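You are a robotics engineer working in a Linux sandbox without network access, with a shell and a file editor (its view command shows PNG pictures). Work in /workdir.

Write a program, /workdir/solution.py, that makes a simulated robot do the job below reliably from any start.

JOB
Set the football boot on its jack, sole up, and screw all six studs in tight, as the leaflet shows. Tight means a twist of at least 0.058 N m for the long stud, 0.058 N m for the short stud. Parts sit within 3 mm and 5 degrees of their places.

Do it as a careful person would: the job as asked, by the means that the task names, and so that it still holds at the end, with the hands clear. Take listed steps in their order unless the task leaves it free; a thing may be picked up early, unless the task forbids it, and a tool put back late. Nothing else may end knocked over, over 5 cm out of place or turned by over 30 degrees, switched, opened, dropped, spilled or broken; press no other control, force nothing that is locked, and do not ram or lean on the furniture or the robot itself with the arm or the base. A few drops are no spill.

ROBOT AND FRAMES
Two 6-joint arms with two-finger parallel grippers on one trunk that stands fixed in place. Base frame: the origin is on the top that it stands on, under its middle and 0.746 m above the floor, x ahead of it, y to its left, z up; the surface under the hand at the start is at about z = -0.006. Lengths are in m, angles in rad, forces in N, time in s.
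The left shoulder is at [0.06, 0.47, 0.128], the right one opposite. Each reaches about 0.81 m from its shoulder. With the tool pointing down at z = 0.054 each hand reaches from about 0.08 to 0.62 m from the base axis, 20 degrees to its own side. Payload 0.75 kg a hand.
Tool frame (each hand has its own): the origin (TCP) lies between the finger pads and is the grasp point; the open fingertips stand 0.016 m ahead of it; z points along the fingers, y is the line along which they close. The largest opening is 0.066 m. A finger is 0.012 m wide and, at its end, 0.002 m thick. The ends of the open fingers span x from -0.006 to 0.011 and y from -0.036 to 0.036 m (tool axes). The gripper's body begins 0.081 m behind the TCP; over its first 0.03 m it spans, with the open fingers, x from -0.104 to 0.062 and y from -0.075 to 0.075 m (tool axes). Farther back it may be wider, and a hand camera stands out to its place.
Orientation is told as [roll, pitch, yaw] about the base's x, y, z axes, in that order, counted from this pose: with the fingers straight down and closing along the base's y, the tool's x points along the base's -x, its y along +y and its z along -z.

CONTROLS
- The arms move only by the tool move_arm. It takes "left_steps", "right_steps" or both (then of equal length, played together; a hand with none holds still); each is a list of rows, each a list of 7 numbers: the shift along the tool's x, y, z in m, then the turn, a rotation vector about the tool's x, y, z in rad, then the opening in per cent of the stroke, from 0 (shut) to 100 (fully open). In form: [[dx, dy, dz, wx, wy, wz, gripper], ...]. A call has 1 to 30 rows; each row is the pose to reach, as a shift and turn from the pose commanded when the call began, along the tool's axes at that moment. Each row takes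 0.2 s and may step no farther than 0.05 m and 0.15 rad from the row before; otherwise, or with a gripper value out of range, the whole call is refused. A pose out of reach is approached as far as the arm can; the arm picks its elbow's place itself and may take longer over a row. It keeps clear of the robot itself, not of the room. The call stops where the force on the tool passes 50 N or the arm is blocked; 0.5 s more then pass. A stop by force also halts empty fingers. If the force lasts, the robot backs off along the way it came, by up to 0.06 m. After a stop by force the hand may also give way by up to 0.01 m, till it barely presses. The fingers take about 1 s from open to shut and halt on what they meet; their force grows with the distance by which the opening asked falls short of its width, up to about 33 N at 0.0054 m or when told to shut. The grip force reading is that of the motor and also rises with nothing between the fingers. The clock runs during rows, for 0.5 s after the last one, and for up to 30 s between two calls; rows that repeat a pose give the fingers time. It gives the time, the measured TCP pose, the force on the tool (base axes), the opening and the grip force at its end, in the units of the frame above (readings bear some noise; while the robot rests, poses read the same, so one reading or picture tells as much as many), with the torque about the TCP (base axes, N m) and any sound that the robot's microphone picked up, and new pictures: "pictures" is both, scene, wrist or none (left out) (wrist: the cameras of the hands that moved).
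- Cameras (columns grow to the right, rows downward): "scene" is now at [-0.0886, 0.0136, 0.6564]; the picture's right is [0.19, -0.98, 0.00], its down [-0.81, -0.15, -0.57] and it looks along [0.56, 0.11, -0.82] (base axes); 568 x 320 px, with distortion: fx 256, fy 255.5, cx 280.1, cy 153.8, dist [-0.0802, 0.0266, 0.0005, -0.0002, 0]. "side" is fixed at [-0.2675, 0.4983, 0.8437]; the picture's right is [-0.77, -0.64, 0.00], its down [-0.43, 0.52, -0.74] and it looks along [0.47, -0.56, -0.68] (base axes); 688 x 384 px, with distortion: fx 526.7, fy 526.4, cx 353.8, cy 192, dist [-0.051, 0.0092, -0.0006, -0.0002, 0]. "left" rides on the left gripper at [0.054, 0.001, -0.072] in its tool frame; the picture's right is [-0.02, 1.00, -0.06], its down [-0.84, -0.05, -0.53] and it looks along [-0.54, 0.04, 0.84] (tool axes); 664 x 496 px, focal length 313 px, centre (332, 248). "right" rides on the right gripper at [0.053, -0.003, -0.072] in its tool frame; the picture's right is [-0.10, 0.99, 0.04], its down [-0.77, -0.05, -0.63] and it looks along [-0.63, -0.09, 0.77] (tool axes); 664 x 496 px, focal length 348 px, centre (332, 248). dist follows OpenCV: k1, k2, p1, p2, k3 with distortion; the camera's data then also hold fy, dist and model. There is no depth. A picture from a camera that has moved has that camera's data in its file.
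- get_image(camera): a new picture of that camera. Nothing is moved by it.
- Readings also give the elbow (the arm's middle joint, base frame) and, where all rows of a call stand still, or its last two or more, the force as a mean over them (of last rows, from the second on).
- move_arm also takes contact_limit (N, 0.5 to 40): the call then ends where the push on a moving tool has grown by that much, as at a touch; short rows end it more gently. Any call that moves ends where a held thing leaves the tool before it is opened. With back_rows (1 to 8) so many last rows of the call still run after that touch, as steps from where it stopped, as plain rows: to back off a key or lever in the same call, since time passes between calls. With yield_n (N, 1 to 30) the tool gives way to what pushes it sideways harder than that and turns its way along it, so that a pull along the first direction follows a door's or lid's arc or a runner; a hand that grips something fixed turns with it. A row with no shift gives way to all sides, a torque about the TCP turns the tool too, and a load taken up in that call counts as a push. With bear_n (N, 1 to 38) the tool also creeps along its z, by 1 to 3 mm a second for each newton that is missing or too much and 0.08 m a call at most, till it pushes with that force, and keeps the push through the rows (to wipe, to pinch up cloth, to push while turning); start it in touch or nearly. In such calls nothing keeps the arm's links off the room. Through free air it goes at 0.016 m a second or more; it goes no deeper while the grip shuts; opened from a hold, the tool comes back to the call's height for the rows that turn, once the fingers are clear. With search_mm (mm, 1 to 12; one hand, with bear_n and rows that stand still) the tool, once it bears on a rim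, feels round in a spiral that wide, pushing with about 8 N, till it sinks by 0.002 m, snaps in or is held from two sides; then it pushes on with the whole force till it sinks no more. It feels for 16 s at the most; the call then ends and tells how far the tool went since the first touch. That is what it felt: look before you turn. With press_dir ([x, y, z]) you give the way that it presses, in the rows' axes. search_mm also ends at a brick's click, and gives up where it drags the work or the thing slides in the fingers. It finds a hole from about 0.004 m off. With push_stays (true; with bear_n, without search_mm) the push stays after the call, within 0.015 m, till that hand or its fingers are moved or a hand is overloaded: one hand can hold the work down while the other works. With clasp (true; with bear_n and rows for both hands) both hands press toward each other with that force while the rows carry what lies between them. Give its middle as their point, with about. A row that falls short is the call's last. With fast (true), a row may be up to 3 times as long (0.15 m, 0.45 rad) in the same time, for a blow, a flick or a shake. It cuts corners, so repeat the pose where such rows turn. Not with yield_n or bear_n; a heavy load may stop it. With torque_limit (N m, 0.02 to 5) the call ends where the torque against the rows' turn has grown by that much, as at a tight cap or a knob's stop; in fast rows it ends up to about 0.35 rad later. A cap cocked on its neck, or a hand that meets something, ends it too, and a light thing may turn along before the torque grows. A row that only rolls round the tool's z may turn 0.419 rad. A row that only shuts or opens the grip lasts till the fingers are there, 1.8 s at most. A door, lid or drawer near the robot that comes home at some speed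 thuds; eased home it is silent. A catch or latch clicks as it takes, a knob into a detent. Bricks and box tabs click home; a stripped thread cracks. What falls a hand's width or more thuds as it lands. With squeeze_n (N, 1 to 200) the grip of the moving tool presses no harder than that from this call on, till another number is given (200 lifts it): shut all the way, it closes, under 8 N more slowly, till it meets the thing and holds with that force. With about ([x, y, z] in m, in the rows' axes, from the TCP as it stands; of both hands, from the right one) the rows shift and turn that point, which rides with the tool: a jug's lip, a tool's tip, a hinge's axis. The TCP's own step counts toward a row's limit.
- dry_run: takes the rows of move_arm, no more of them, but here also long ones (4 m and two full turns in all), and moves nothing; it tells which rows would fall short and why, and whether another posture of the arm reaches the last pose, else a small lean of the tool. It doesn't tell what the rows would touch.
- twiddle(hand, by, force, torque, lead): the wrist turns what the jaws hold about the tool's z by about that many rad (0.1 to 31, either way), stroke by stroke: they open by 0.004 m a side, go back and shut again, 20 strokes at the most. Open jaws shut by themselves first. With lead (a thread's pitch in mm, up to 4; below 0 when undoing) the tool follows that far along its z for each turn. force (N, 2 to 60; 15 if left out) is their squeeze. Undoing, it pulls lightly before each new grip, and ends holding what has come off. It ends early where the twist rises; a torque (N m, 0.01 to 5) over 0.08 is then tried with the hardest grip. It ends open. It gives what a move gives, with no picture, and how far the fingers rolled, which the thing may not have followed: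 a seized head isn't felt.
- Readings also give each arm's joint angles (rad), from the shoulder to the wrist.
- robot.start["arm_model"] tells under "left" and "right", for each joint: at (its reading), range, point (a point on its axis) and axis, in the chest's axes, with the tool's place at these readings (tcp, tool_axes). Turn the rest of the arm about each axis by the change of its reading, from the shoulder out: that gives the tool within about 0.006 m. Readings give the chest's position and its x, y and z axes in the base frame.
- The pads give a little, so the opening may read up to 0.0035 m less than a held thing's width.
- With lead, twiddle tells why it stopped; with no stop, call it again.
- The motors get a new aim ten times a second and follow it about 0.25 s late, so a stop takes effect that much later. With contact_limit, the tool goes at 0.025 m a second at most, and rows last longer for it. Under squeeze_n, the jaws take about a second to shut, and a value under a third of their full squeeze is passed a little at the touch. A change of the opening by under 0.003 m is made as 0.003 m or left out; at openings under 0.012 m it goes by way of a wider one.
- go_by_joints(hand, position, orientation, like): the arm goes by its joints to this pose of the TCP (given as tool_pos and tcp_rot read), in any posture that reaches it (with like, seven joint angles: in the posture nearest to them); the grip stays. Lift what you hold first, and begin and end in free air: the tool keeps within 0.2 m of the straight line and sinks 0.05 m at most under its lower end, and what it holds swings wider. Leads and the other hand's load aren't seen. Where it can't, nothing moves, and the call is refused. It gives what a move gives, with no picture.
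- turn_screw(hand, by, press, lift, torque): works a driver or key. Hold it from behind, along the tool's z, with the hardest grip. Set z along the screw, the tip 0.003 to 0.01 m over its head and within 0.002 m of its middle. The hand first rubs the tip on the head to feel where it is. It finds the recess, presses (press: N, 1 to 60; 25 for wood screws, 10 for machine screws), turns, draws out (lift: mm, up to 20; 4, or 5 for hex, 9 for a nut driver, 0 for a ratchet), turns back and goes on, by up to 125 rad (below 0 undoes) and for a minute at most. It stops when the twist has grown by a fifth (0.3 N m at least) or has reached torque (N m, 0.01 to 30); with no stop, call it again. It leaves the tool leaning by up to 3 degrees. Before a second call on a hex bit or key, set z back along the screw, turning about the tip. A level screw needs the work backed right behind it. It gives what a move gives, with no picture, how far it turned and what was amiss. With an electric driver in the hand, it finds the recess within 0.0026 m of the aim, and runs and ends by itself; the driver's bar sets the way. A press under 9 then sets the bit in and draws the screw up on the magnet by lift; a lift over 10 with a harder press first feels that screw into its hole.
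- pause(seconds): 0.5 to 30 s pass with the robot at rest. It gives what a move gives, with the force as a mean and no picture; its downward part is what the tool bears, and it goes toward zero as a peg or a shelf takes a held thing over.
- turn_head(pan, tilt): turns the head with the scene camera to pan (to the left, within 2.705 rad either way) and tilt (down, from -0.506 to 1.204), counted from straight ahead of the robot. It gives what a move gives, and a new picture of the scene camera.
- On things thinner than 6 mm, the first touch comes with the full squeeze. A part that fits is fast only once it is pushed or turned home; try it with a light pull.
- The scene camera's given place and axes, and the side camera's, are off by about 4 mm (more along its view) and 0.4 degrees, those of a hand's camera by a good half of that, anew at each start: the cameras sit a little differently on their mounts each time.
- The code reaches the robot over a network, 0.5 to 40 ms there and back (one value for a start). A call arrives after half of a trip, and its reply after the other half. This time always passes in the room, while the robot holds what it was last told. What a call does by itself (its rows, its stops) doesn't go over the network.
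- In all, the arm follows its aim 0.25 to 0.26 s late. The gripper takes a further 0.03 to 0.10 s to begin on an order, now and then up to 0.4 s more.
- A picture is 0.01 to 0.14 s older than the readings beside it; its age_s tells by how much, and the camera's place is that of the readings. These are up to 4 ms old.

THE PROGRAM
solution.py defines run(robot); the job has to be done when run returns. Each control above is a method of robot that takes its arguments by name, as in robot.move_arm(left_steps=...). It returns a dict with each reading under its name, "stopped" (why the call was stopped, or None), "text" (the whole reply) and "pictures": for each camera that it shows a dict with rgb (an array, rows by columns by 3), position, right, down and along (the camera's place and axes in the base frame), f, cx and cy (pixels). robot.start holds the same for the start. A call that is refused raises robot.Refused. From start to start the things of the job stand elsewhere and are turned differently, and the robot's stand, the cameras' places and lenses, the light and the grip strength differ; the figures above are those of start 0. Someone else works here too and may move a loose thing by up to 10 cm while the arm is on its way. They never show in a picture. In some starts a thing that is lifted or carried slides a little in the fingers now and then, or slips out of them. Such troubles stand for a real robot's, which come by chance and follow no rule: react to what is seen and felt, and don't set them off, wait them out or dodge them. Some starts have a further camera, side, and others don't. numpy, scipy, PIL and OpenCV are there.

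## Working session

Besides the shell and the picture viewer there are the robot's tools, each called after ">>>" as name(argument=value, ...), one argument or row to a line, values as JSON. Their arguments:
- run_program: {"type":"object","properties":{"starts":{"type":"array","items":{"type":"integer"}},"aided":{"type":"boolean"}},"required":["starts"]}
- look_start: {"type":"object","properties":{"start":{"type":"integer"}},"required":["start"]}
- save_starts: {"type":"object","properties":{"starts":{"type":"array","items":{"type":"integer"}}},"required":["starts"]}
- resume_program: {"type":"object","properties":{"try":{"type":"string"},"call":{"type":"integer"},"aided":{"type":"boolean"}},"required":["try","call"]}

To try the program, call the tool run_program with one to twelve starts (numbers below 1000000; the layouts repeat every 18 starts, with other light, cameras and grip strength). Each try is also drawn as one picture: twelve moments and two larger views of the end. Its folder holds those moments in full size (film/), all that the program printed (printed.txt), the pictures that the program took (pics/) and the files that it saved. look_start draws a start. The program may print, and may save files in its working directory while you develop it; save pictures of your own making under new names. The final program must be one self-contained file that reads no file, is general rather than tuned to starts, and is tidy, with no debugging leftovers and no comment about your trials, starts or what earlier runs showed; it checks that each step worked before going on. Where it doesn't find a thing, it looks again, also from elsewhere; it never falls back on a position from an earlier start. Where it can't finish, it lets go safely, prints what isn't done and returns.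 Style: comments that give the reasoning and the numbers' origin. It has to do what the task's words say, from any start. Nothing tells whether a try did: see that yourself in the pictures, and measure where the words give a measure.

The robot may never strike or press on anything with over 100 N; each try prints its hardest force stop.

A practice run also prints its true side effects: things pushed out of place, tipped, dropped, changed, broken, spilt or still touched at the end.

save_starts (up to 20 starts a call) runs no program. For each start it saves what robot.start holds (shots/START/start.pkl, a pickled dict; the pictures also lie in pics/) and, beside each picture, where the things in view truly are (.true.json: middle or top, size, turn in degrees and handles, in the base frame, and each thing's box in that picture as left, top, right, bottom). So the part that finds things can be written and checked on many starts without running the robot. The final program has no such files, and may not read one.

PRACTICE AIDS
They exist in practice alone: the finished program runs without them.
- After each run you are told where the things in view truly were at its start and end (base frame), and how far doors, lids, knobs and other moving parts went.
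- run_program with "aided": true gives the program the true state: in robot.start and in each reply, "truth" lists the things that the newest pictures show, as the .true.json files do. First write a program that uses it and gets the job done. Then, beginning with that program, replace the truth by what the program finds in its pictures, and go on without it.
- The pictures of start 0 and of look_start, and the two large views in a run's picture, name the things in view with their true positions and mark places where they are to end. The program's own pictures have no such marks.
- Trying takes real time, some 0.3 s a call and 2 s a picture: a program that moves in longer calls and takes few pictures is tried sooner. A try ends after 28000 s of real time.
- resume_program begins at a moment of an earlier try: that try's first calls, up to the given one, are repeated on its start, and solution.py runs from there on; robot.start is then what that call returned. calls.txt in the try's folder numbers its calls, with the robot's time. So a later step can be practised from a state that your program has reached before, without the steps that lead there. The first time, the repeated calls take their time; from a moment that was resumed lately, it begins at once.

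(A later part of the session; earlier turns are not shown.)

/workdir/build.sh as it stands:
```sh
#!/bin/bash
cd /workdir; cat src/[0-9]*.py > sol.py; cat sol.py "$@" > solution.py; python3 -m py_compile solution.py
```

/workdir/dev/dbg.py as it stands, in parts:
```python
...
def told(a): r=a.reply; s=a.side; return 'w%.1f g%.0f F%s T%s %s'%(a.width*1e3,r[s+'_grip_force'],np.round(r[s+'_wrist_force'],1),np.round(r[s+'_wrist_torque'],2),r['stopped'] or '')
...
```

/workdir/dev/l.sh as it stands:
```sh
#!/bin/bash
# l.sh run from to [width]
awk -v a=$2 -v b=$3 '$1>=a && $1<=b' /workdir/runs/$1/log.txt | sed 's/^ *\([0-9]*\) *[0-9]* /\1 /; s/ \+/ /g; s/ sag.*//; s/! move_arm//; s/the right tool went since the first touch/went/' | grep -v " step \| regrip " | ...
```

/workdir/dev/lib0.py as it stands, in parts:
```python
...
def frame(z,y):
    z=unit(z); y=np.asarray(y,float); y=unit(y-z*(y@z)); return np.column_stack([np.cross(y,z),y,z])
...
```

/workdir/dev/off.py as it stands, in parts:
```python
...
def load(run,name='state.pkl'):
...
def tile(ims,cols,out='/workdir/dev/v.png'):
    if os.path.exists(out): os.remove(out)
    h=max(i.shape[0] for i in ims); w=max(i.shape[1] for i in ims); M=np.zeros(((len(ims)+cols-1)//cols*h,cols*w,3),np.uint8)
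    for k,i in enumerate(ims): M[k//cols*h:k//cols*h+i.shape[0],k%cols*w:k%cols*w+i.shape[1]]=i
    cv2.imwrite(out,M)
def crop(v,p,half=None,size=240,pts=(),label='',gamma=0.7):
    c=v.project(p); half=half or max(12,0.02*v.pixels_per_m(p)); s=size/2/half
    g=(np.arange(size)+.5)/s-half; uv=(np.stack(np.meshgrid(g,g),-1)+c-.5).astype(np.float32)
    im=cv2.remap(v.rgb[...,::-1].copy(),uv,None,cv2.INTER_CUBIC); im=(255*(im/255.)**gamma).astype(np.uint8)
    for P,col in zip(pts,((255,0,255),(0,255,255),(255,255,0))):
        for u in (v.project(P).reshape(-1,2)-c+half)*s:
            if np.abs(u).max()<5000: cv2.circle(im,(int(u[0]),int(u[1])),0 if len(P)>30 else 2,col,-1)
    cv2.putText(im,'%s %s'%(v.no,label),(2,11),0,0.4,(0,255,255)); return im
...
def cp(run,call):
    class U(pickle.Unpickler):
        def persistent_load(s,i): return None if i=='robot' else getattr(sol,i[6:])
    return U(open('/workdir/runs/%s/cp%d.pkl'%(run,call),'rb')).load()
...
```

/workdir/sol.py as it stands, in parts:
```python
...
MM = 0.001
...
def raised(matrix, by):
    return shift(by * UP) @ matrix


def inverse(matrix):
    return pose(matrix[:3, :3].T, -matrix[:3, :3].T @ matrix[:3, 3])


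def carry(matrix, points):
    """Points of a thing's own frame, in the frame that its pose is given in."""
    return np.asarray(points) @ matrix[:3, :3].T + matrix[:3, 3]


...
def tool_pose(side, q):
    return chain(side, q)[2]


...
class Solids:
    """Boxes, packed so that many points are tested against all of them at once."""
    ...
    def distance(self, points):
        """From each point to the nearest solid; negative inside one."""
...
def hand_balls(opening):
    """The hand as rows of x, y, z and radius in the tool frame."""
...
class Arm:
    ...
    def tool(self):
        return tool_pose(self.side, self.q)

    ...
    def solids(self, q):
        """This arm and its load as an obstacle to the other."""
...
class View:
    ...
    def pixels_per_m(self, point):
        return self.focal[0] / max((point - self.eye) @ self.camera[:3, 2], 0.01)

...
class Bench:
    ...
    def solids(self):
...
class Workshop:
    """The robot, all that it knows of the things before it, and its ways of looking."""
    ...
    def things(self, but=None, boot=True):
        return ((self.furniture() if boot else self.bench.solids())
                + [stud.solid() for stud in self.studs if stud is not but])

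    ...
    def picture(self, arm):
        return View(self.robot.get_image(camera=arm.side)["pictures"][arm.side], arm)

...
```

```bash
cd /workdir && cat src/20_arm.py; sed -n '/def finger_points/,$p' src/10_geometry.py
```

```text
# -------------------------------------------------------------------- arms

# How far each joint's command must lead it before it moves (rad), from slow to-and-fro steps.
FRICTION = np.array([3.5, 10.5, 6.5, 2.5, 1.5, 6.0]) * 0.001
NO_LOAD = np.zeros((0, 4))


class Arm:
    """One arm, steered by where its tool truly is.

    The joints read wrong by constant offsets, and the two long links bend a little with
    reach; `errors` holds these (6 + 2 numbers) and the camera's error on its bracket (6).
    A command must also lead the reading by the joint's sag and friction.
    """

    def __init__(self, robot, side, obstacles):
        self.robot, self.side, self.obstacles = robot, side, obstacles
        self.other = None         # the other arm
        self.opening = OPEN
        self.held = None          # the pose of what is held, in the tool frame,
        self.load = NO_LOAD       # and balls round it
        self.free_twists = [0.13] * 5       # read while rolling freely; at first, the usual value
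        self.read(robot.start)
        self.forget_command()
        self.forget_errors()

    def read(self, reply):
        self.reply = reply
        axes = Rotation.from_euler("xyz", reply[self.side + "_tcp_rot"]).as_matrix()
        self.as_read = pose(axes @ np.diag([-1, 1, -1]), reply[self.side + "_tool_pos"])
        self.q_read = joints_for(self.side, self.as_read)
        self.width = reply[self.side + "_width"]

    def forget_command(self):
        """The robot has moved its command by itself: count on from where the arm is."""
        self.command, self.sag = self.q_read.copy(), np.zeros(6)

    def forget_errors(self):
        """Till they are known, the margin that is kept free on the way has to cover them."""
        self.errors, self.margin = np.zeros(14), 0.03

    @staticmethod
    def joint_error(q, errors):
        outer = FOREARM * math.sin(q[1] + q[2])
        reach = UPPER_ARM * math.sin(q[1] + CRANK) + outer
        return errors[:6] + [0, errors[6] * (reach - 0.4), errors[7] * (outer - 0.28), 0, 0, 0]

    @property
    def q(self):
        return self.q_read + self.joint_error(self.q_read, self.errors)

    @property
    def tool(self):
        return tool_pose(self.side, self.q)

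    def send(self, commands, **options):
        """Play joint commands as rows; gives the reason if the robot stopped them."""
        for first in range(0, len(commands), 30):
            part = commands[first:first + 30]
            back = inverse(tool_pose(self.side, self.command))
            ways = [back @ tool_pose(self.side, q) for q in part]
            grip = min(100.0, 100 * self.opening / OPEN)
            rows = [[*map(float, way[:3, 3]), *map(float, turn_of(way)), grip] for way in ways]
            self.read(self.robot.move_arm(**{self.side + "_steps": rows}, **options))
            self.other.read(self.reply)     # it sags when it is handed a load
            self.command = part[-1]
            if self.reply["stopped"]:
                self.forget_command()
                return self.reply["stopped"]
        return None

    def follow(self, path, free=True, **options):
        """Go through these true joint angles. In free air, the lag that is left tells the sag."""
        before = last = self.q_read
        lead = np.clip(self.command - self.q_read - self.sag, -FRICTION, FRICTION)
        commands = []
        for q in path:
            wanted = q - self.joint_error(q - self.errors[:6], self.errors)
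            # Steps of 3 mrad and more take up all the friction; smaller ones only a share.
            lead = np.clip(lead + (wanted - last) * FRICTION / 0.0015, -FRICTION, FRICTION)
            commands.append(wanted + self.sag + lead)
            last = wanted
        stopped = self.send(commands + commands[-1:], **options)
        if free and not stopped:
            lead, moved = self.command - self.q_read - self.sag, self.q_read - before
            expected = np.where(np.abs(moved) > 0.002, self.command - last - self.sag,
                                np.clip(lead, -FRICTION, FRICTION))
            self.sag += 0.8 * (lead - expected)
        return stopped

    def through(self, tools, **options):
        path = [joints_for(self.side, tool) for tool in tools]
        if np.abs(np.diff([self.q] + path, axis=0)).max() > 0.5:
            raise Trouble(f"the {self.side} arm cannot go straight from here")
        stopped = self.follow(path, **options)
        if stopped:
            raise Trouble(f"the {self.side} arm was {stopped}")

    def line(self, goal, step=0.015, **options):
        self.through(straight(self.tool, goal, step), **options)

    def press_along(self, tools, force):
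        """Go down till the tool bears with this force, and keep that up through these poses."""
        down = [float(part) for part in -self.as_read[2, :3]]
        self.through([self.tool] * 6 + tools + tools[-1:] * 5, free=False, bear_n=force, press_dir=down)
        # The command has crept down too, to some 17 mm below where it would carry the load.
        aim = tool_pose(self.side, self.command - self.sag)
        self.command = joints_for(self.side, raised(aim, self.as_read[2, 3] - 0.017 - aim[2, 3]))
        self.sag = np.zeros(6)

    def settle(self, goal, point=(0, 0, 0), within=1.0 * MM, along=1.5 * MM, tries=5):
        """Bring a point of the tool frame to where the goal pose has it; gives the miss.

        The wrist has far less friction than shoulder and elbow, so it alone makes the last
        corrections across the tool, at the price of a fraction of a degree.
        """
        target, sag = carry(goal, point), self.sag.copy()
        for _ in range(tries):
            # Lag that no sag explains means touch: asking for more would only press harder.
            self.sag = np.clip(self.sag, sag - 0.01, sag + 0.01)
            tool = self.tool
            miss = tool[:3, :3].T @ (target - carry(tool, point))
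            if abs(miss[2]) > along or length(turn_of(inverse(tool) @ goal)) > 0.03:
                self.line(goal)
            elif length(miss[:2]) > within:
                self.swing(miss, point)
            else:
                break
        return target - carry(self.tool, point)

    def swing(self, by, point, **options):
        """Move a point across the tool (tool axes) by turning the hand about the wrist."""
        swing = turn(np.array([-by[1], by[0], 0]) / (HAND + point[2]))
        goal = self.tool @ pose(swing, -HAND * UP) @ shift(HAND * UP)
        return self.follow([joints_for(self.side, goal)], **options)

    def roll(self, by):
        """Turn the last joint alone; such rows may be 0.419 rad long."""
        parts = np.linspace(0, by, math.ceil(abs(by) / 0.41) + 1)[1:]
        return self.send([self.command + part * np.eye(6)[5] for part in parts])

    def force(self, way):
        """The force against a push along this way as read, the joints' friction included."""
        return float(-way @ self.reply[self.side + "_wrist_force"])

    def twist(self):
        """The torque against a forward roll as read, the joint's own friction included."""
        return float(-self.as_read[:3, 2] @ self.reply[self.side + "_wrist_torque"])

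    def grip(self, opening, squeeze=200):
        """Work the fingers; gives their width. Their jolt frees the joints, so the push that
        friction was holding back is eased first."""
        lead = np.clip(self.command - self.q_read - self.sag, -FRICTION, FRICTION)
        self.opening = opening
        if opening:
            self.held, self.load = None, NO_LOAD
        self.send([self.q_read + self.sag + 0.3 * lead] * 2, squeeze_n=squeeze)
        return self.width

    def hold(self, held, balls):
        self.held, self.load = held, moved_balls(held, balls)

    def placing(self, frame):
        """The tool pose that brings what is held to this pose."""
        return frame @ inverse(self.held)

    def effort(self, tools, solids, balls):
        """How awkward these tool poses are; infinite if one is out of reach or touches."""
        joints = [joints_for(self.side, tool) for tool in tools]
        if all(in_range(q) for q in joints) and all(
                self.clearance(q, solids, balls) > 0 for q in joints):
            return max(map(awkwardness, joints))
        return math.inf

    def clearance(self, q, solids, balls):
        """The least gap between the solids and this arm with these balls on its tool."""
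        elbow, wrist, tool = chain(self.side, q)
        links = np.vstack([np.linspace(elbow, wrist, 7), 0.7 * elbow + 0.3 * SHOULDER[self.side]])
        gaps = solids.distance(np.vstack([carry(tool, balls[:, :3]), links]))
        return float(np.min(gaps - np.r_[balls[:, 3], [0.045] * len(links)]))

    def surroundings(self, opening):
        return Solids(self.obstacles(self)), np.vstack([hand_balls(opening), self.load])

    def solids(self, q):
        """This arm and its load as an obstacle to the other."""
        elbow, wrist, tool = chain(self.side, q)
        half, load = self.width / 2, self.load[:, :3]
        return [rod(SHOULDER[self.side], elbow, 0.05), rod(elbow, wrist, 0.045),
                box(tool, load.min(0, initial=0), load.max(0, initial=0)),
                box(tool, [-0.04, -0.04, -0.24], [0.04, 0.04, -0.08], 0.02),
                box(tool, [-0.106, -0.03, -0.16], [0.065, 0.03, -0.06]),
                box(tool, [-0.036, -0.077, -0.12], [0.036, 0.077, -0.06]),
                box(tool, [-0.024, -half - 0.03, -0.06], [0.033, half + 0.03, -0.02]),
                box(tool, [-0.012, -half - 0.015, -0.02], [0.021, half + 0.015, 0.016])]

    def route(self, goal, margin, flare):
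        """Joint-space corners of a clear way to the goal, or None. Next to an end that is itself
        tighter than the margin, the way need only open out by `flare` for each m."""
        solids, balls = self.surroundings(self.opening or self.width)
        start = self.q
        ends = [(q, self.clearance(q, solids, balls) - MM) for q in (start, goal)]

        def room(q):
            """How far the arm may go from here without a new test; 0 if it is too tight here."""
            needed = min(margin, *(gap + flare * span(q, end) for end, gap in ends))
            gap = self.clearance(q, solids, balls)
            return 0 if gap < needed else max(gap - needed / 2, 2 * MM)

        def open_way(a, b):
            pieces = [(a, b)]
            for a, b in pieces:
                middle = (a + b) / 2
                free = room(middle)
                if not free:
                    return False
                pieces += [(a, middle), (middle, b)] if span(a, b) > 2 * free else []
            return True

        def span(a, b):
            # About the farthest that any part of the arm goes: each joint's lever, in m.
            return float(np.abs(b - a) @ [0.5, 0.5, 0.4, 0.2, 0.2, 0.11])

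        def shortened(corners):
            last = next(k for k in reversed(range(len(corners)))
                        if k < 2 or open_way(corners[0], corners[k]))
            return corners[:1] + (shortened(corners[last:]) if last else [])

        if open_way(start, goal):
            return [start, goal]
        # Two trees of ways grow from the ends, by short steps and by long ones, till they meet.
        trees = [[[start]], [[goal]]]
        for attempt in range(600):
            own, other = trees[attempt % 2], trees[1 - attempt % 2]
            if attempt % 4 < 2:
                tool = tool_pose(self.side, own[RANDOM.integers(len(own))][-1])
                q = joints_for(self.side, shift(RANDOM.normal(0.03 * UP, 0.025)) @ tool
                               @ pose(turn(RANDOM.normal(0, 0.08, 3))))
            else:
                q = start + (goal - start) * RANDOM.uniform(-0.1, 1.1)
                q += min(1.0, 0.15 + attempt / 200) * RANDOM.normal(0, [0.5, 0.3, 0.4, 0.7, 0.5, 0.9])
                q[1:3] -= RANDOM.uniform(0, 0.25, 2)        # there is more room higher up
            q = np.clip(q, LOWEST, HIGHEST)
            branch = min(own, key=lambda path: span(path[-1], q))
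            if not (room(q) and open_way(branch[-1], q)):
                continue
            own.append(branch + [q])
            for facing in sorted(other, key=lambda path: span(path[-1], q))[:3]:
                if open_way(q, facing[-1]):
                    corners = own[-1] + facing[::-1]
                    return shortened(corners[::-1] if attempt % 2 else corners)
        return None

    def rows_between(self, a, b):
        """Joint angles on the way from a to b, spaced as rows may be, and closer near things."""
        fine = np.linspace(a, b, 101)
        steps = np.diff([tool_pose(self.side, q) for q in fine], axis=0)
        # Rows needed for each fine step, with room under the limits of 0.05 m and 0.15 rad.
        rows = np.maximum(np.linalg.norm(steps[:, :3, 3], axis=1) / 0.034,
                          np.linalg.norm(steps[:, :3, :3], axis=(1, 2)) / 2 ** 0.5 / 0.115)
        rows = np.maximum(rows, np.abs(b - a).max() / 100 / 0.25)
        # The arm cuts corners, and a stop takes a row's time, so both shrink with the row.
        solids, balls = self.surroundings(self.opening or self.width)
        gaps = np.array([self.clearance(q, solids, balls) for q in fine[2::4]])
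        rows = np.r_[0, np.cumsum(rows / np.clip(gaps / 0.04, 0.25, 1).repeat(4))]
        marks = np.linspace(0, rows[-1], math.ceil(rows[-1] + 1e-6) + 1)
        marks[0] = 0.3 * marks[1]       # a short first row takes up the friction
        return [a + (b - a) * part for part in np.interp(marks, rows, np.linspace(0, 1, 101))]

    def travel(self, goal, opening=None):
        """Go to a tool pose by a clear way; the fingers narrow before it or widen after it."""
        if opening and opening < self.opening:
            self.grip(opening)
        q = joints_for(self.side, goal)
        reached = length(tool_pose(self.side, q) - goal) < MM
        corners = reached and (self.route(q, self.margin, 0.2) or self.route(q, self.margin / 2, 0.04))
        if not corners:
            raise Trouble(f"the {self.side} arm finds no clear way")
        stopped = self.follow([q for leg in zip(corners, corners[1:]) for q in self.rows_between(*leg)])
        if stopped:
            raise Trouble(f"the {self.side} arm was {stopped}")
        # A slanting approach from more than the fingers' spare room would land on the work.
        if length((goal - self.tool)[:2, 3]) > 6 * MM:
            self.line(goal)
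        if opening and opening > self.opening:
            self.grip(opening)

    def park(self):
        """Out to its own side, where it hides nothing and is in nobody's way."""
        place = SHOULDER[self.side] + [0.24, 0, 0.14]
        if length(self.tool[:3, 3] - place) > 0.04:
            self.travel(pose(np.diag([-1.0, 1, -1]), place))


def finger_points(opening, sign):
    """Points on one finger in the tool frame: a wedge, as measured in pictures of the hand."""
    points = []
    for z in (16, 12, 8, 3, -3, -10, -18, -27, -37, -48, -60):
        low, high = -2 - 0.36 * (16 - z), 7.7 + 0.27 * (16 - z)
        outside = np.interp(z, [-60, -40, 0, 16], [29, 24, 7.8, 2.3])
        across = np.linspace(low, high, 3 + int((high - low) / 13))
        points += [(x, y, z) for x in across for y in (0.1 * min(16 - z, 40), outside)]
    return (np.array(points) * MM + [0, opening / 2, 0]) * [1, sign, 1]


def hand_balls(opening):
    """The hand as rows of x, y, z and radius in the tool frame."""
    fingers = np.vstack([finger_points(opening, 1), finger_points(opening, -1)])
    body = [(x, y, -98, 20) for x in (-18, 18) for y in (-60, -30, 0, 30, 60)]     # the rail
    body += [(52, 0, -76, 11), (45, 0, -92, 13)]                                   # the camera
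    body += [(x, y, z, 20) for x, z in ((-50, -112), (-70, -100), (-86, -104), (-86, -130), (-50, -140))
             for y in (-7, 7)]                                                     # the bracket
    body += [(0, 0, z, 40) for z in (-135, -165, -200)]                            # the motors
    # The farther from the tip, the coarser the points lie, so they get some thickness there.
    return np.vstack([np.column_stack([fingers, 0.06 * (0.016 - fingers[:, 2])]),
                      np.array(body) * MM])


def moved_balls(frame, balls):
    return np.column_stack([carry(frame, balls[:, :3]), balls[:, 3]])


def padded(balls, share):
    """The balls with room round them that grows with the distance from the fingertips."""
    room = share * np.linalg.norm(balls[:, :3] - [0.003, 0, 0.016], axis=1) - 0.02 * share
    return balls + np.outer(np.maximum(room, 0), [0, 0, 0, 1])


def cheapest(choices):
    """Of rows that begin with a cost, the rest of the best one; None if all are infinite."""
    best = min(choices, key=itemgetter(0), default=[math.inf])
    return best[1:] if best[0] < math.inf else None
```

```bash
cd /workdir && sed -n 131,143p runs/052_start155/calls.txt | cut -c1-250; grep "^ *140 " runs/052_start155/log.txt; echo; sed -n 117,123p runs/051_start137/calls.txt | cut -c1-250;  grep "^ *120 " runs/051_start137/log.txt; cat dev/dbg.py
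```

```text
131 305.2 s move_arm
132 308.8 s move_arm
133 310.3 s move_arm
134 311.3 s move_arm
135 312.2 s move_arm
136 315.6 s move_arm
137 317.3 s move_arm
138 325.1 s move_arm
139 328.1 s move_arm
140 329.4 s move_arm
141 337.0 s move_arm
142 338.1 s turn_head
143 344.0 s move_arm
 140  256    ! move_arm ['stopped in row 4 (right hand): the force on the tool passed its limit at 50 N (the readings are from after the'] ('right', [0.2118, -0.0554, 0.0846], [1.134, 0.367, 0.0, 1.564, 0.199, 1.237, 1.564])

117 286.8 s move_arm
118 287.7 s move_arm
119 293.9 s move_arm
120 295.6 s move_arm
121 305.2 s move_arm
122 306.5 s move_arm
123 309.4 s move_arm
 120  251    ! move_arm ['stopped in row 6 (right hand): the force on the tool passed its limit at 52 N (the readings are from after the'] ('right', [0.2342, -0.095, 0.0388], [0.923, 0.159, 0.0, 2.29, 1.45, 0.454, 1.48])
 120  251 TROUBLE the right arm was stopped in row 6 (right hand): the force on the tool passed its limit at 52 N (the readings are from after the stop); the commanded pose is now the measured one
 120  255 checkpoint 120 cleared

# ---- development only
import pickle, time, traceback, sys
np.set_printoptions(precision=2,suppress=True,linewidth=200)
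_LOG=open('log.txt','w'); _T0=time.time(); _PICS=[]; _N=[0]; TRUTH=[None]
def say(*a): print('%4d %4.0f'%(_N[0],time.time()-_T0),*a,file=_LOG,flush=True)
class Spy:
    def __init__(s,r): s.r=r; s.start=r.start; s.Refused=r.Refused; TRUTH[0]=r.start.get('truth')
    def __getattr__(s,n):
        def f(**k):
            r=getattr(s.r,n)(**k); _N[0]+=1
            if r.get('truth'): TRUTH[0]=r['truth']
            ex=[l for l in r['text'].split('\n') if not l.startswith(('left_','right_','chest','head','time','truth','taken','pictures','scene','left:','right:','stops so far')) and 'joints allow' not in l]
            if ex and n!='get_image': say('   !',n,[e[:110] for e in ex],*[(h,r[h+'_tool_pos'],r[h+'_joint angles']) for h in ('left','right') if h+'_steps' in k and 'bear_n' not in k])
            return r
        return f
_vi=View.__init__
def _vinit(s,picture,arm=None):
    _vi(s,picture,arm); s.no=len(_PICS); cv2.imwrite('v%03d.png'%s.no,s.rgb[...,::-1])
    _PICS.append(dict(pic={k:v for k,v in picture.items() if k!='rgb'},side=arm and arm.side,reply=arm and {k:v for k,v in arm.reply.items() if k not in('pictures','truth')},errors=arm and arm.errors.copy(),truth=TRUTH[0],call=_N[0],boot=_W[0].__dict__.get('boot') if _W else None,held=arm and arm.held,studs=[dict(x.__dict__) for x in _W[0].__dict__.get('studs',[])] if _W else []))
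View.__init__=_vinit
def near(p,name=''):
    if not TRUTH[0]: return None
    t=min([t for t in TRUTH[0] if name in t['name']] or TRUTH[0],key=lambda t:length(np.array(t['centre'])-p)); return t['name'][:5],t['centre'],t['yaw'],t['tilt']
def dump(w,name='state.pkl'):
    pickle.dump(dict(pics=_PICS,errors=[a.errors for a in w.arms],numbers=w.bench.numbers,guess=w.bench.guess,leaflet=w.bench.leaflet,boot=w.boot,brackets=[w.brackets[a] for a in w.arms],
        sight={v.no:s for v,s in w.bench.sightings.items()},offs=[w.bench.camera_offsets[a] for a in w.arms],studs=[dict(s.__dict__) for s in w.studs]),open(name,'wb'))
import copy,io,shutil,os
class _P(pickle.Pickler):
    def persistent_id(s,o):
        if isinstance(o,Spy): return 'robot'
        if isinstance(o,type) and o.__name__ in globals() and globals()[o.__name__] is o and o.__module__==View.__module__: return 'class '+o.__name__
def save(w,tag=''):
    """checkpoint of the whole Workshop, to resume from this call"""
    keep=w.bench.sightings; w.bench.sightings={}
    with open('cp%d.pkl'%_N[0],'wb') as f: _P(f).dump(w)
    w.bench.sightings=keep; say('checkpoint',_N[0],tag); dump(w)
def restore(robot,run,call):
    spy=Spy(robot)
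    class U(pickle.Unpickler):
        def persistent_load(s,i): return spy if i=='robot' else globals()[i[6:]]
    w=U(open('/workdir/runs/%s/cp%d.pkl'%(run,call),'rb')).load(); _N[0]=call; _W.append(w)
    for a in w.arms:
        old=a.q_read; a.read(robot.start); say('restored',a.side,(a.q_read-old)*1e3)
    return w
def told(a): r=a.reply; s=a.side; return 'w%.1f g%.0f F%s T%s %s'%(a.width*1e3,r[s+'_grip_force'],np.round(r[s+'_wrist_force'],1),np.round(r[s+'_wrist_torque'],2),r['stopped'] or '')
def tboot():
    t=[t for t in TRUTH[0] or [] if 'boot' in t['name']]; return t and (t[0]['centre'],t[0]['yaw'],t[0]['tilt'])
def _fmt(a):
    if isinstance(a,(float,np.floating)): return '%.3f'%a
    if isinstance(a,Stud): return 'est y%d t%d | truth %s'%(np.degrees(heading(a.frame[:3,2] if a.frame[2,2]<.95 else a.frame[:3,0])),np.degrees(math.acos(np.clip(a.frame[2,2],-1,1))),near(a.place))
    if isinstance(a,Arm): return told(a)+' sag'+str(np.round(a.sag*1e3))
    return a
def note(*a):
    say(*map(_fmt,a))
    if _PICS: _PICS[-1].setdefault('note',[]).append([dict(x.__dict__) if isinstance(x,Stud) else x for x in a if not isinstance(x,(Arm,Exception))])
def checkpoint(w,tag): save(w,tag)
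_W=[]; _wi=Workshop.__init__
def _winit(s,r): _W.append(s); _wi(s,r)
Workshop.__init__=_winit
_run=run
def run(robot):
    try: _run(Spy(robot))
    except Exception: say(traceback.format_exc()); print(traceback.format_exc()[-300:])
    dump(_W[0])
```

```bash
cd /workdir && bash dev/l.sh 051_start137 480 800 150 | grep -E "TROUBLE|nudge|inspect|pick|plan|gripped|stopped" | head -30; cat src/86_screw.py
```

```text
501 inspect 58 short 1.555 [224.93 -83.31 6.68] est y176 t89 | truth None 0.392
503 inspect 59 short 1.811 [224.63 -83.29 6.68] est y178 t89 | truth None 0.534
505 inspect 60 short 1.706 [225. -83.25 6.68] est y177 t89 | truth None 0.392
507 inspect 61 short 1.673 [224.86 -83.12 6.68] est y176 t89 | truth None 0.407
507 TROUBLE no short stud lies within reach
509 inspect 62 short 1.700 [225.08 -83.06 6.68] est y176 t89 | truth None 0.405
511 inspect 63 short 1.637 [224.99 -82.72 6.68] est y176 t89 | truth None 0.334
513 inspect 64 short 1.672 [224.96 -83.14 6.68] est y176 t89 | truth None 0.440
515 inspect 65 short 1.727 [224.85 -83.2 6.68] est y178 t89 | truth None 0.455
515 TROUBLE no short stud lies within reach
517 inspect 66 short 1.588 [225.19 -83.2 6.68] est y176 t89 | truth None 0.397
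519 inspect 67 short 1.428 [225.07 -83.09 6.68] est y175 t89 | truth None 0.506
521 inspect 68 short 1.461 [224.96 -83.27 6.68] est y176 t89 | truth None 0.569
523 inspect 69 short 1.669 [224.85 -83.44 6.68] est y176 t89 | truth None 0.544
523 TROUBLE no short stud lies within reach
525 inspect 70 short 1.401 [224.93 -83.13 6.68] est y177 t89 | truth None 0.380
527 inspect 71 short 1.617 [224.96 -82.91 6.68] est y176 t89 | truth None 0.439
529 inspect 72 short 1.537 [224.86 -83.29 6.68] est y176 t89 | truth None 0.456
531 inspect 73 short 1.536 [224.87 -83.28 6.68] est y177 t89 | truth None 0.425
531 TROUBLE no short stud lies within reach
537 nudged right [-29.11 24.43 0. ] [ 9.76 -6.17 -0.89] [ 0.71 0.41 -0.58] est y177 t89 | truth None
542 inspect 74 long 0.346 [208.95 -48.35 6.68] est y-56 t89 | truth None 0
544 inspect 75 long 0.480 [236.61 -66.17 6.68] est y111 t89 | truth None 0.067
547 inspect 76 long 0.345 [219.98 -58.06 6.68] est y-2 t89 | truth None 0.033
572 inspect 86 short 1.450 [181.05 -56.22 -2.72] est y-14 t89 | truth None 0.429
575 pick 87 right short 1.441 [-0.04 0.14 -0.08] [ -5.53 0.36 -25.27] 1.314 est y-13 t89 | truth None
578 gripped [-0.03 0.68 0.03] 0.015
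590 inspect 88 short 1.600 [ 119.25 -159.23 -2.72] est y-179 t89 | truth None 0.612
590 plan right 2 slant 47.000
594 pick 89 right short 1.720 [ 0.31 -0.21 0.52] [ -2.5 1.27 -24.5 ] 1.794 est y179 t89 | truth None
# ------------------------------------------------------- screwing a stud in

TIGHT = 0.058               # N m, as the job asks
PITCH = 1.0                 # mm a turn
STROKE = 5 * math.pi / 3    # five flats, so that the fingers meet flats again after going back
SPINNING = 0.024            # the opening that clears the corners


def see_socket(shop, view, socket, more=()):
    """Follow the boot, which has some play on its jack; gives where the socket's mouth is."""
    hiding = Solids(shop.things(boot=False) + [stud.solid() for stud in more])
    boot, fit = track_sole(view, shop.boot, shop.bench.mm, hiding)
    note("socket", view.no, fit, (carry(boot, SOCKETS[socket] * shop.bench.mm) - carry(shop.boot, SOCKETS[socket] * shop.bench.mm)) * 1e3)
    if fit < 0.3:
        shop.seated = False
        raise Trouble("the sole is not to be seen where it should be")
    return boot, carry(boot, SOCKETS[socket] * shop.bench.mm)


def see_held_stud(stud, arm, view):
    """Follow a stud that slides or pivots midway between the fingers; gives its fit."""
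    frame = view.tool @ arm.held
    sight = axes_from(frame[:3, 3] - view.eye, view.tool[:3, 1])
    shifts = [[0.4 * MM], [1.3 * MM], [1.5 * MM]] * sight.T
    turns = np.array([0.15 * frame[:3, 2], 0.08 * view.tool[:3, 1]])

    def best_from(start, shifts, turns):
        return max((stud.refine(view, start @ pose(rot_z(spin)), shifts, turns)
                    for spin in (-0.26, 0, 0, 0.26, 0.52)), key=itemgetter(1))

    # A slide away from the camera shows only in its size, and a tilt hardly at all, as it is
    # seen nearly end on. So each has to earn its place.
    stud.frame, fit = best_from(frame, shifts[:2], turns[:1])
    slid, better = best_from(shift(4.5 * MM * sight[:, 2]) @ frame, shifts, turns[:1])
    note("in hand", view.no, fit, better, (slid - frame)[:3, 3] @ sight * 1e3, stud)
    if better > fit + 0.03 and (slid - frame)[:3, 3] @ sight[:, 2] > 2 * MM:
        stud.frame, fit = slid, better
    tilted, better = stud.refine(view, stud.frame, shifts[:2], turns)
    if better > fit + 0.03:
        stud.frame, fit = tilted, better
    note("  so", fit, better, (stud.frame - frame)[:3, 3] @ sight * 1e3, turn_of(inverse(frame) @ stud.frame))
    arm.hold(inverse(view.tool) @ stud.frame, stud.balls())
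    return fit


def see_mouth(shop, arm, socket):
    """The socket's mouth and the line of sight to it, while the held stud may rock the boot."""
    view, stud = shop.picture(arm), shop.in_hand
    see_held_stud(stud, arm, view)
    boot, middle = see_socket(shop, view, socket, [stud])[0], SOCKETS[socket] * stud.mm
    points, ways = seen_edges(view, boot, stud.mm, Solids(shop.things(boot=False) + [stud.solid()]))
    spread = [1.5 * MM] * 3 + [0.025] * 3
    mouth = max((close_in(view, start @ shift(middle), (points - middle, ways), np.zeros(6), spread)
                 for start in [boot, shop.boot] * 3), key=itemgetter(1))[0][:3, 3]
    return mouth, unit(mouth - view.eye)


def is_caught(shop, arm, socket):
    """Push the stud toward the toe, where pin and cradle hold the boot back. It is loose only
    if it gives way lightly and is seen to leave the socket behind.

    Only what shows across the line of sight counts, as depth is seen ten times less well.
    """
    stud, pressing, tool, way = shop.in_hand, arm.command, arm.tool, shop.boot[:3, 0]
    mouth, sight = see_mouth(shop, arm, socket)
    miss, before = mouth - carry(stud.frame, TIP * stud.mm * UP), mouth - stud.place
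    note("caught?", miss @ axes_from(sight, UP) * 1e3, miss * 1e3, sight, arm)
    # Sliding reads up to 12 N, friction included, and from 15 N on the heel is levered up.
    # Only a tip that looks off its socket is worth a harder push.
    limit = 12 + 2 * min(4, length(np.cross(miss, sight)) / MM)
    for push in np.arange(4, 9, 1.5) * MM:
        arm.line(shift(push * way + MM * UP) @ tool, 0.002, free=False)
        pushed, resisted = (arm.tool - tool)[:3] @ arm.held[:, 3] @ way, arm.force(way) > limit
        note("   push", push * 1e3, pushed * 1e3, (arm.tool - tool)[:3, 3] @ shop.boot[:3, :3] * 1e3, arm)
        if resisted or pushed > 5.5 * MM:
            break
    if resisted or pushed < 4.5 * MM or length(
            np.cross(see_mouth(shop, arm, socket)[0] - stud.place - before, sight)) < 3.5 * MM:
        arm.send([pressing] * 2)
        return True
    note("LOOSE", socket)
    if miss[2] < -2 * MM:
        # The tip was bearing on the boss, so it lies farther along the line of sight than thought.
        arm.hold(shift(sight @ tool[:3, :3] * miss[2] / sight[2]) @ arm.held, stud.balls())
    return False


def start_stud(shop, arm, socket):
    """Stand the held stud in a socket, turn it till the thread has caught it, and let go."""
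    stud, solids = shop.in_hand, Solids(shop.things())
    # The socket's lead-in takes a tip that is a millimetre or two off; later tries go round.
    for aside in np.vstack([np.zeros((2, 3)), ring(1.5 * MM, 0, 3)]):
        cost, spin = best_spin(shop, arm, socket, inverse(arm.held), solids)
        if cost == math.inf:        # the room that was planned is there to be used up
            cost, spin = best_spin(shop, arm, socket, inverse(arm.held), solids, 0.05)
        if cost == math.inf:
            break
        arm.travel(peeking(arm.placing(stud_in(shop, socket, spin))))
        view = shop.picture(arm)
        if see_held_stud(stud, arm, view) < 0.28:       # it fits by 0.33 to 0.5 where it belongs
            raise Trouble(f"the {stud.kind} stud sits badly in the fingers")
        shop.boot, mouth = see_socket(shop, view, socket, [stud])
        spin = min(spin + np.arange(-1, 1, 0.05), key=lambda spin: length(
            turn_of(inverse(stud.frame) @ stud_in(shop, socket, spin))))
        tool = shift(aside) @ arm.placing(stud_in(shop, socket, spin))
        tip = carry(arm.held, TIP * stud.mm * UP)
        arm.line(raised(tool, 0.016), 0.008)
        arm.line(raised(tool, 0.007), 0.003)
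        miss = arm.settle(raised(tool, 0.004), tip, 0.6 * MM, MM)
        # Straight down from the pose that was reached, so that no joint has to turn back. The
        # mouth's height is known to 2 mm; the soft arm turns the rest into a few newtons.
        down = raised(arm.tool, miss[2] - 0.009)
        turned = pose(rot_z(-CATCH), mouth) @ shift(-mouth) @ down
        caught = True       # in doubt, let go: a caught stud would lift the boot off its jack
        try:
            arm.line(down, 0.0015, free=False)
            note("down", miss * 1e3, (carry(arm.tool, tip) - mouth) * 1e3, arm)
            arm.through(straight(down, turned, 1, 0.04), free=False)
            caught = is_caught(shop, arm, socket)
        finally:
            if caught:
                stud.frame, stud.socket = stud_in(shop, socket, spin - CATCH), socket
                shop.studs.append(stud)
                shop.in_hand = None
                arm.grip(ASTRIDE)
                arm.line(raised(backed(arm.tool, 0.01), 0.02), 0.006)
        if caught:
            return
        # Straight up: turning back down here could let the thread take after all.
        arm.line(raised(arm.tool, HOVER), 0.006, free=False)
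    raise Trouble(f"the thread does not catch the {stud.kind} stud")


def at_roll(arm, tool, angle):
    """The same tool pose, but with the last joint at this angle."""
    return tool @ pose(rot_z(angle - joints_for(arm.side, tool)[5]))


def over(stud, height):
    """The tool along a standing stud with its fingertips at this height over the stud's middle."""
    return stud.frame @ pose(np.diag([1.0, -1, -1]), (height + 0.016) * UP)


def turning_arm(shop, stud):
    solids, balls = Solids(shop.furniture()), padded(hand_balls(SPINNING), 0.05)
    choice = cheapest((arm.effort([at_roll(arm, over(stud, height), angle) for height in (0, 0.02)
                                   for angle in np.linspace(-2.3, 2.3, 7)], solids, balls)
                       + length(arm.tool[:3, 3] - stud.place), arm) for arm in shop.arms)
    if choice is None:
        raise Trouble("neither hand has room to turn over a stud")
    choice[0].other.park()
    return choice[0]


def from_both_sides(shop, stud, arm):
    first = 0.6 if arm.q[5] > -1 else -2.4
    arm.travel(at_roll(arm, over(stud, DOME[stud.kind][1] * stud.mm + 0.008), first), OPEN)
    view = shop.picture(arm)
    arm.roll(-3 if first > 0 else 3)
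    return view, shop.picture(arm)


def see_standing_stud(shop, stud, views):
    """Measure the stud in two opposite views; gives the gap that is left under its flange."""
    boots, mouths = zip(*(see_socket(shop, view, stud.socket) for view in views))
    mouth = np.mean(mouths, 0)
    shop.boot = shift(mouth - mouths[1]) @ boots[1]
    for view, seen in zip(views, mouths):       # so that the cameras' errors cancel
        view.camera = shift(mouth - seen) @ view.camera
    insert = shop.boot @ shift(SOCKETS[stud.socket] * stud.mm)
    # An empty insert's rim fits by 0.8; with a stud over it, by 0.3 at the most.
    if find_shape(views[0], insert, outline(ring(INSERT * stud.mm), 0.6 * MM), 2)[1] > 0.55:
        shop.studs.remove(stud)
        raise Trouble(f"the {stud.kind} stud has fallen out of its socket")
    trials = []
    for spin, sunk in itertools.product(np.radians(np.arange(0, 60, 10)), np.arange(-1, 7, 1.5) * MM):
        frame = raised(stud_in(shop, stud.socket, spin), -sunk)
        trials.append((sum(stud.scorer(view, frame, MM)(frame[None])[0] for view in views), frame))
    fits = max(([stud.refine(view, frame, 0.6 * MM * LEVEL, 0.08 * UP[None]) for view in views]
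                for _, frame in sorted(trials, key=itemgetter(0))[-3:]),
               key=lambda pair: pair[0][1] + pair[1][1])
    stud.frame = pose(between(fits[0][0], fits[1][0], 0.5)[:3, :3],
                      crossing(views, [frame[:3, 3] for frame, _ in fits]))
    gap = stud.place[2] + FOOT * stud.mm - mouth[2]
    note("standing", views[0].no, fits[0][1], fits[1][1], (stud.place - mouth) * 1e3, "gap", gap * 1e3, turn_of(inverse(fits[0][0]) @ fits[1][0])[2], stud)
    # Orange fits by 0.6 in each view; silver mirrors the white sole and may reach only half that.
    if fits[0][1] + fits[1][1] < (0.75 if stud.kind == "short" else 0.43):
        shop.lose(stud)
        raise Trouble(f"the {stud.kind} stud does not stand in its socket")
    return gap


def check_hold(arm):
    # The hexagon reads 13 to 16.5 mm between the pads, the boss under it 17.4 and more.
    if arm.reply["stopped"] or not 0.012 < arm.width < 0.0172:
        raise Trouble("the fingers have no hold on the standing stud")


def regrip(arm, tool, squeeze):
    """Open, roll back by whole flats, make good the arm's drift and shut again."""
    if not arm.opening:
        arm.grip(SPINNING)
        arm.roll(-math.floor((arm.q[5] + STROKE / 2 + 0.1) / (math.pi / 3)) * math.pi / 3)
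    arm.settle(at_roll(arm, tool, arm.q[5]), 0.012 * UP, 1.2 * MM, MM, 3)
    arm.grip(0, squeeze)
    note("regrip", (arm.tool - tool)[:3, 3] * 1e3, arm)
    check_hold(arm)


def turn_stud(stud, arm, by):
    """Turn it on by this angle; gives the twist that is read at the end."""
    stud.turns += by / (2 * math.pi)
    arm.roll(by)
    check_hold(arm)
    return arm.twist()


def run_down(stud, arm, tool, goal):
    """Spin a stud in by whole strokes, with a light grip, till it has made so many turns."""
    while stud.turns < goal - 0.1:
        regrip(arm, tool, 10)
        turn_stud(stud, arm, min(2 * math.pi * (goal - stud.turns), STROKE / 2 - arm.q[5]))


def pull_tight(stud, arm, tool):
    """Turn in small steps till the stud has stopped and holds the twist that is asked.

    The twist counts from that of the free steps, which is the joint's friction. Fingertips that
    rub on the boss add up to 0.18 N m more. But only a stud that has stopped prises the fingers
    apart, which takes 0.14 N m at the least: 20 N on corners that are 7 mm off line.
    """
    for _ in range(6):
        regrip(arm, tool, 20)
        narrowest, stiff = arm.width, False
        while arm.q[5] < STROKE / 2 - 0.2:
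            friction = np.median(arm.free_twists)
            # Half a radian past the stop, the fingers would walk off the hexagon.
            twist = turn_stud(stud, arm, 0.06 if stiff else 0.2) - friction
            note("  step", int(stiff), "%.1f %.2f" % (arm.width * 1e3, arm.twist()))
            narrowest = min(narrowest, arm.width)
            needed = TIGHT if arm.width > narrowest + 0.45 * MM else TIGHT + 0.18
            if twist > needed:
                # One reading is good to 0.025 N m only.
                twist = np.mean([turn_stud(stud, arm, 0.01) for _ in range(3)]) - friction
                note("  readings", twist, needed, friction, stud.turns)
                if twist > needed + 0.03:
                    return
            stiff = twist > 0.08 or needed == TIGHT
            arm.free_twists += [] if stiff else [twist + friction]
    raise Trouble(f"a {stud.kind} stud turns without getting tight")


def tighten(shop, stud):
    arm = turning_arm(shop, stud)
    gap = see_standing_stud(shop, stud, from_both_sides(shop, stud, arm))
    # The fingertips stay 3 mm over the boss, and the hexagon sinks between them.
    tool = over(stud, FOOT * stud.mm - gap + 3 * MM)
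    roll = (joints_for(arm.side, tool)[5] + STROKE / 2) % (math.pi / 3) - STROKE / 2
    tool = at_roll(arm, tool, roll)
    arm.opening = SPINNING
    arm.roll(roll - arm.q[5])
    arm.settle(raised(tool, gap + 0.02), 0.012 * UP, along=4 * MM)
    arm.line(raised(tool, 0.002), 0.005)
    # Whole strokes must end short of the seat. The gap may read a millimetre too wide, but all
    # studs of a set take the same number of turns, to within a third of one.
    usual = min((other.turns - 0.5 for other in shop.studs if other.tight), default=math.inf)
    try:
        run_down(stud, arm, tool, min(usual, stud.turns + gap / stud.mm / PITCH
                                      - (0.6 if usual < math.inf else 1.5)))
        pull_tight(stud, arm, tool)
    finally:
        arm.grip(ASTRIDE)
        arm.line(raised(arm.tool, HOVER), 0.006)
    gap = see_standing_stud(shop, stud, from_both_sides(shop, stud, arm))
    if gap > 1.6 * MM and stud.turns < usual:
        raise Trouble(f"a {stud.kind} stud binds {gap / MM:.1f} mm above its seat")
    stud.tight = True
    note("TIGHT", stud.kind, stud.socket, stud.turns)


def fetch_stud(shop, kind):
    """Stand one more stud of this kind in its socket, or at least bring one nearer to that."""
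    loose = [stud for stud in shop.studs if stud.kind == kind and stud.socket is None]
    empty = [socket for socket, wanted in enumerate(KINDS)
             if wanted == kind and all(stud.socket != socket for stud in shop.studs)]
    plan = cheapest(plan for stud in loose if count_near(stud.place, shop.misses) % 4 < 2
                    for plan in direct_plans(shop, stud, empty))
    if plan:
        stud, arm, grip, socket = plan
        note("plan", arm.side, socket, "slant", math.degrees(math.acos(-grip[2, 2])))
        pick_stud(shop, stud, arm, grip)
        start_stud(shop, arm, socket)
    elif not any(move_stud(shop, stud) for stud in loose):
        for stud in loose:      # what seems out of all reach may have been seen wrongly
            shop.lose(stud)
        find_missing(shop)


def fit_stud(shop, kind):
    """Get one more stud of this kind in tight, going on from wherever it is."""
    if not shop.seated:
        mount_boot(shop)
    for _ in range(4):          # enough to find one, move it, start it and tighten it
        for stud in shop.studs:
            if stud.socket is not None and not stud.tight:
                checkpoint(shop, "started")
                return tighten(shop, stud)
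        fetch_stud(shop, kind)
    raise Trouble(f"no {kind} stud lies within reach")
```

```bash
cd /workdir/dev && cat > t69.py <<'E'
from off import *
for run,call,ja in (('052_start155',181,[1.134,0.367,0.0,1.564,0.199,1.237,1.564]),('051_start137',120,[0.923,0.159,0.0,2.29,1.45,0.454,1.48])):
    w=cp(run,call); a=w.right; ja=np.array(ja)
    print(run,a.reply['right_joint angles'],a.q_read)
    a.q_read=ja[[0,1,3,4,5,6]]
    print('read tool',tool_pose('right',a.q_read)[:3,3]*1e3,'true',a.tool[:3,3]*1e3,'in jack',carry(inverse(w.bench.jack),a.tool[:3,3])*1e3); print((inverse(w.bench.jack)@a.tool)[:3,:3].T)
    for op in (0.006,0.066):
        balls=hand_balls(op); P=carry(a.tool,balls[:,:3]); g=Solids(w.bench.solids()).distance(P)-balls[:,3]
        for k in np.argsort(g)[:3]: print('  ',op,'gap %.1f'%(g[k]*1e3),balls[k]*1e3,carry(inverse(w.bench.jack),P[k])*1e3)
E
python3 t69.py
```

```text
052_start155 [0.01, -0.375, 0.0, 1.824, -0.035, 1.716, 0.017] [ 0.01 -0.38  1.82 -0.03  1.72  0.02]
read tool [212.34 -55.48  84.7 ] true [214.17 -53.98  83.35] in jack [ 37.34 -42.44  93.28]
[[-0.36 -0.91  0.22]
 [-0.93  0.37 -0.02]
 [-0.06 -0.21 -0.98]]
   0.006 gap -1.7 [ -1.62 -12.02  -3.     1.14] [ 49.28 -44.74  96.14]
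   0.006 gap -0.2 [-6.68 -9.77  3.    0.78] [ 48.68 -40.6   89.13]
   0.006 gap 0.6 [-0.72 -9.77  3.    0.78] [ 46.51 -46.    90.42]
   0.066 gap 10.2 [ -4.88 -33.8    8.     0.48] [ 70.09 -52.08  85.21]
   0.066 gap 10.4 [ -1.62 -34.9   -3.     1.14] [ 70.57 -53.12  96.68]
   0.066 gap 10.4 [ -3.44 -33.4   12.     0.24] [ 68.96 -54.08  81.61]
051_start137 [0.923, 0.159, 0.0, 2.29, 1.45, 0.454, 1.48] [0.92 0.16 2.29 1.45 0.46 1.48]
read tool [234.67 -95.02  39.02] true [244.2  -99.56  37.79] in jack [78.13 -8.15 47.6 ]
[[-0.72  0.21  0.66]
 [ 0.1   0.97 -0.21]
 [-0.68 -0.09 -0.72]]
   0.006 gap 0.7 [ 7.7 -5.3 16.   0. ] [ 61.12 -13.11  42.18]
   0.006 gap 0.9 [ 7.7 -3.  16.   0. ] [ 61.34 -10.87  41.7 ]
   0.006 gap 1.5 [ 7.7  3.  16.   0. ] [61.91 -5.03 40.43]
   0.066 gap 3.0 [  9.86 -38.05   8.     0.48] [ 61.91 -43.78  56.31]
   0.066 gap 3.0 [ 11.21 -39.77   3.     0.78] [ 64.19 -44.72  61.18]
   0.066 gap 3.5 [ 11.21 -34.3    3.     0.78] [ 64.71 -39.4   60.03]
```

```bash
cd /workdir/dev && cat > t69.py <<'E'
from off import *
w=cp('051_start137',120); a=w.right; J=inverse(w.bench.jack)
for s in w.studs: print(s.kind,carry(J,s.place)*1e3,J[:3,:3]@s.frame[:3,2])
balls=hand_balls(.006)
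for dz in (8,4,0,-4,-8,-12,-16,-20,-25):
    P=carry(raised(a.tool,dz*MM),balls[:,:3]); g=Solids(w.things()).distance(P)-balls[:,3]; k=np.argmin(g)
    print(dz,'gap %.1f'%(g[k]*1e3),balls[k]*1e3,carry(J,P[k])*1e3)
print(a.reply['text'][:700])
V=load('051_start137')[1]
c=carry(w.bench.jack,np.array([60,-20,30])*MM)
tile([crop(v,c,0.06*v.pixels_per_m(c),400) for v in (V[25],V[58],V[59])],3)
E
python3 t69.py
```

```text
short [ 204.48 -128.64    7.09] [ 0.2  -0.98  0.  ]
short [195.88 124.34   7.09] [-0.78 -0.63  0.  ]
long [ -96.98 -109.17    7.09] [-0.36 -0.93  0.  ]
long [274.87 120.28   7.09] [0.99 0.15 0.  ]
short [ 63.81 -29.97  16.49] [ 0.09 -1.    0.  ]
short [-142.5  -164.22    7.09] [-0.63  0.78  0.  ]
8 gap 0.8 [ 7.7 -5.3 16.   0. ] [ 61.15 -13.61  49.97]
4 gap 0.8 [ 7.7 -5.3 16.   0. ] [ 61.15 -13.61  45.97]
0 gap 0.8 [ 7.7 -5.3 16.   0. ] [ 61.15 -13.61  41.97]
-4 gap 0.8 [ 7.7 -5.3 16.   0. ] [ 61.15 -13.61  37.97]
-8 gap 0.8 [ 7.7 -5.3 16.   0. ] [ 61.15 -13.61  33.97]
-12 gap 0.8 [ 7.7 -5.3 16.   0. ] [ 61.15 -13.61  29.97]
-16 gap 0.8 [ 7.7 -5.3 16.   0. ] [ 61.15 -13.61  25.97]
-20 gap 0.8 [ 7.7 -5.3 16.   0. ] [ 61.15 -13.61  21.97]
-25 gap -1.0 [-2.   5.3 16.   0. ] [69.17 -5.37  8.36]
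time_s: 295.6
left_tool_pos: [0.2969, 0.4692, 0.2679]
left_tcp_rot: [-0.007, -0.002, -0.06]
left_wrist_force: [1.5, 0.3, 0.7]
left_wrist_torque: [-0.04, 0.08, -0.01]
left_width: 0.0659
left_grip_force: 0.0
left_joint angles: [-0.002, -0.394, 0.0, 1.833, 0.009, 1.703, -0.061]
left_elbow: [-0.0009, 0.4701, 0.428]
right_tool_pos: [0.2342, -0.095, 0.0388]
right_tcp_rot: [-0.283, 0.714, -1.949]
right_wrist_force: [-0.3, -1.6, -1.6]
right_wrist_torque: [0.03, -0.09, -0.1]
right_width: 0.0102
right_grip_force: 0.0
right_joint angles: [0.923, 0.159, 0.0, 2.29, 1.45, 0.454, 1.48]
right_elbow: [0.1241, -0.3851, 0.4149]
right joints allow a turn about the tool's z of: [1.571, -4.538]
chest position: [-
```

View /workdir/dev/v.png

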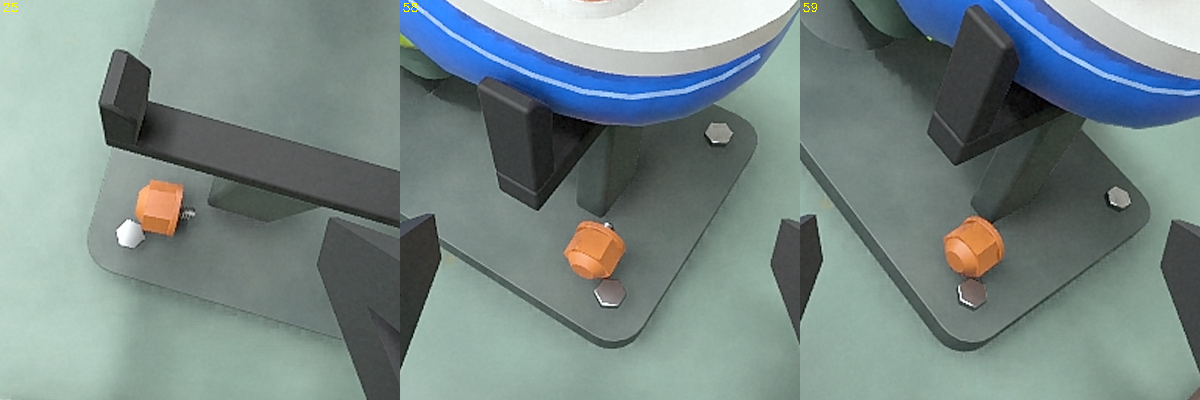

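```bash
cd /workdir && cat > dev/e40.py <<'E'

def run(robot):
    w=pickle.load(open('/workdir/runs/051_start137/state.pkl','rb'))
    shop=Workshop(robot); a=shop.right; a.errors=w['errors'][1]; shop.bench.numbers=w['numbers']; J=inverse(shop.bench.jack)
    balls=hand_balls(a.width); P=carry(a.tool,balls[:,:3]); g=Solids(shop.bench.solids()).distance(P)-balls[:,3]; k=np.argmin(g)
    print(told(a),carry(J,a.tool[:3,3])*1e3,'gap %.1f'%(g[k]*1e3),balls[k]*1e3,carry(J,P[k])*1e3)
    shop.picture(a)
E
./build.sh dev/dbg.py dev/e40.py
```

```text
(no output)
```

>>> resume_program(
  try="051_start137",
  call=119,
)

```text
start 137: the program crashed; ended at 294 s after 0 calls; force stops 0; side effects: the hand isn't clear of stud; picture: runs/053_start137/film.png
truly, at the start (base frame, m): football boot middle [0.359, 0.169, 0.03], turned 176.0 degrees; long stud middle [0.336, -0.126, -0.001], turned 157.0 degrees; long stud middle [0.253, -0.013, 0.008], turned 175.0 degrees; short stud middle [0.357, -0.234, -0.001], turned 121.0 degrees; short stud middle [0.155, 0.024, -0.001], turned 52.0 degrees; short stud middle [0.247, -0.091, 0.008], turned -151.0 degrees; short stud middle [0.106, -0.209, -0.001], turned -177.0 degrees; leaflet middle [0.522, -0.101, 0.124], turned -100.0 degrees
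truly, at the end (base frame, m): football boot middle [0.359, 0.169, 0.03], turned 176.0 degrees; long stud middle [0.343, -0.311, -0.001], turned -89.0 degrees; long stud middle [0.165, 0.089, -0.001], turned 152.0 degrees; short stud middle [0.357, -0.234, -0.001], turned 121.0 degrees; short stud middle [0.118, 0.142, -0.001], turned 31.0 degrees; short stud middle [0.222, -0.083, 0.008], turned 177.0 degrees; short stud middle [0.106, -0.209, -0.001], turned -177.0 degrees; leaflet middle [0.522, -0.101, 0.124], turned -100.0 degrees
Traceback (most recent call last):
  File "solution.py", line 2718, in run
    shop=Workshop(robot); a=shop.right; a.errors=w['errors'][1]; shop.bench.numbers=w['numbers']; J=inverse(shop.bench.jack)
  File "solution.py", line 2708, in _winit
    def _winit(s,r): _W.append(s); _wi(s,r)
                                   ~~~^^^^^
  File "solution.py", line 1520, in __init__
    self.brackets = {arm: View(robot.start["pictures"][arm.side], arm).bracket
                               ~~~~~~~~~~~~~~~~~~~~~~~^^^^^^^^^^
KeyError: 'left'
```

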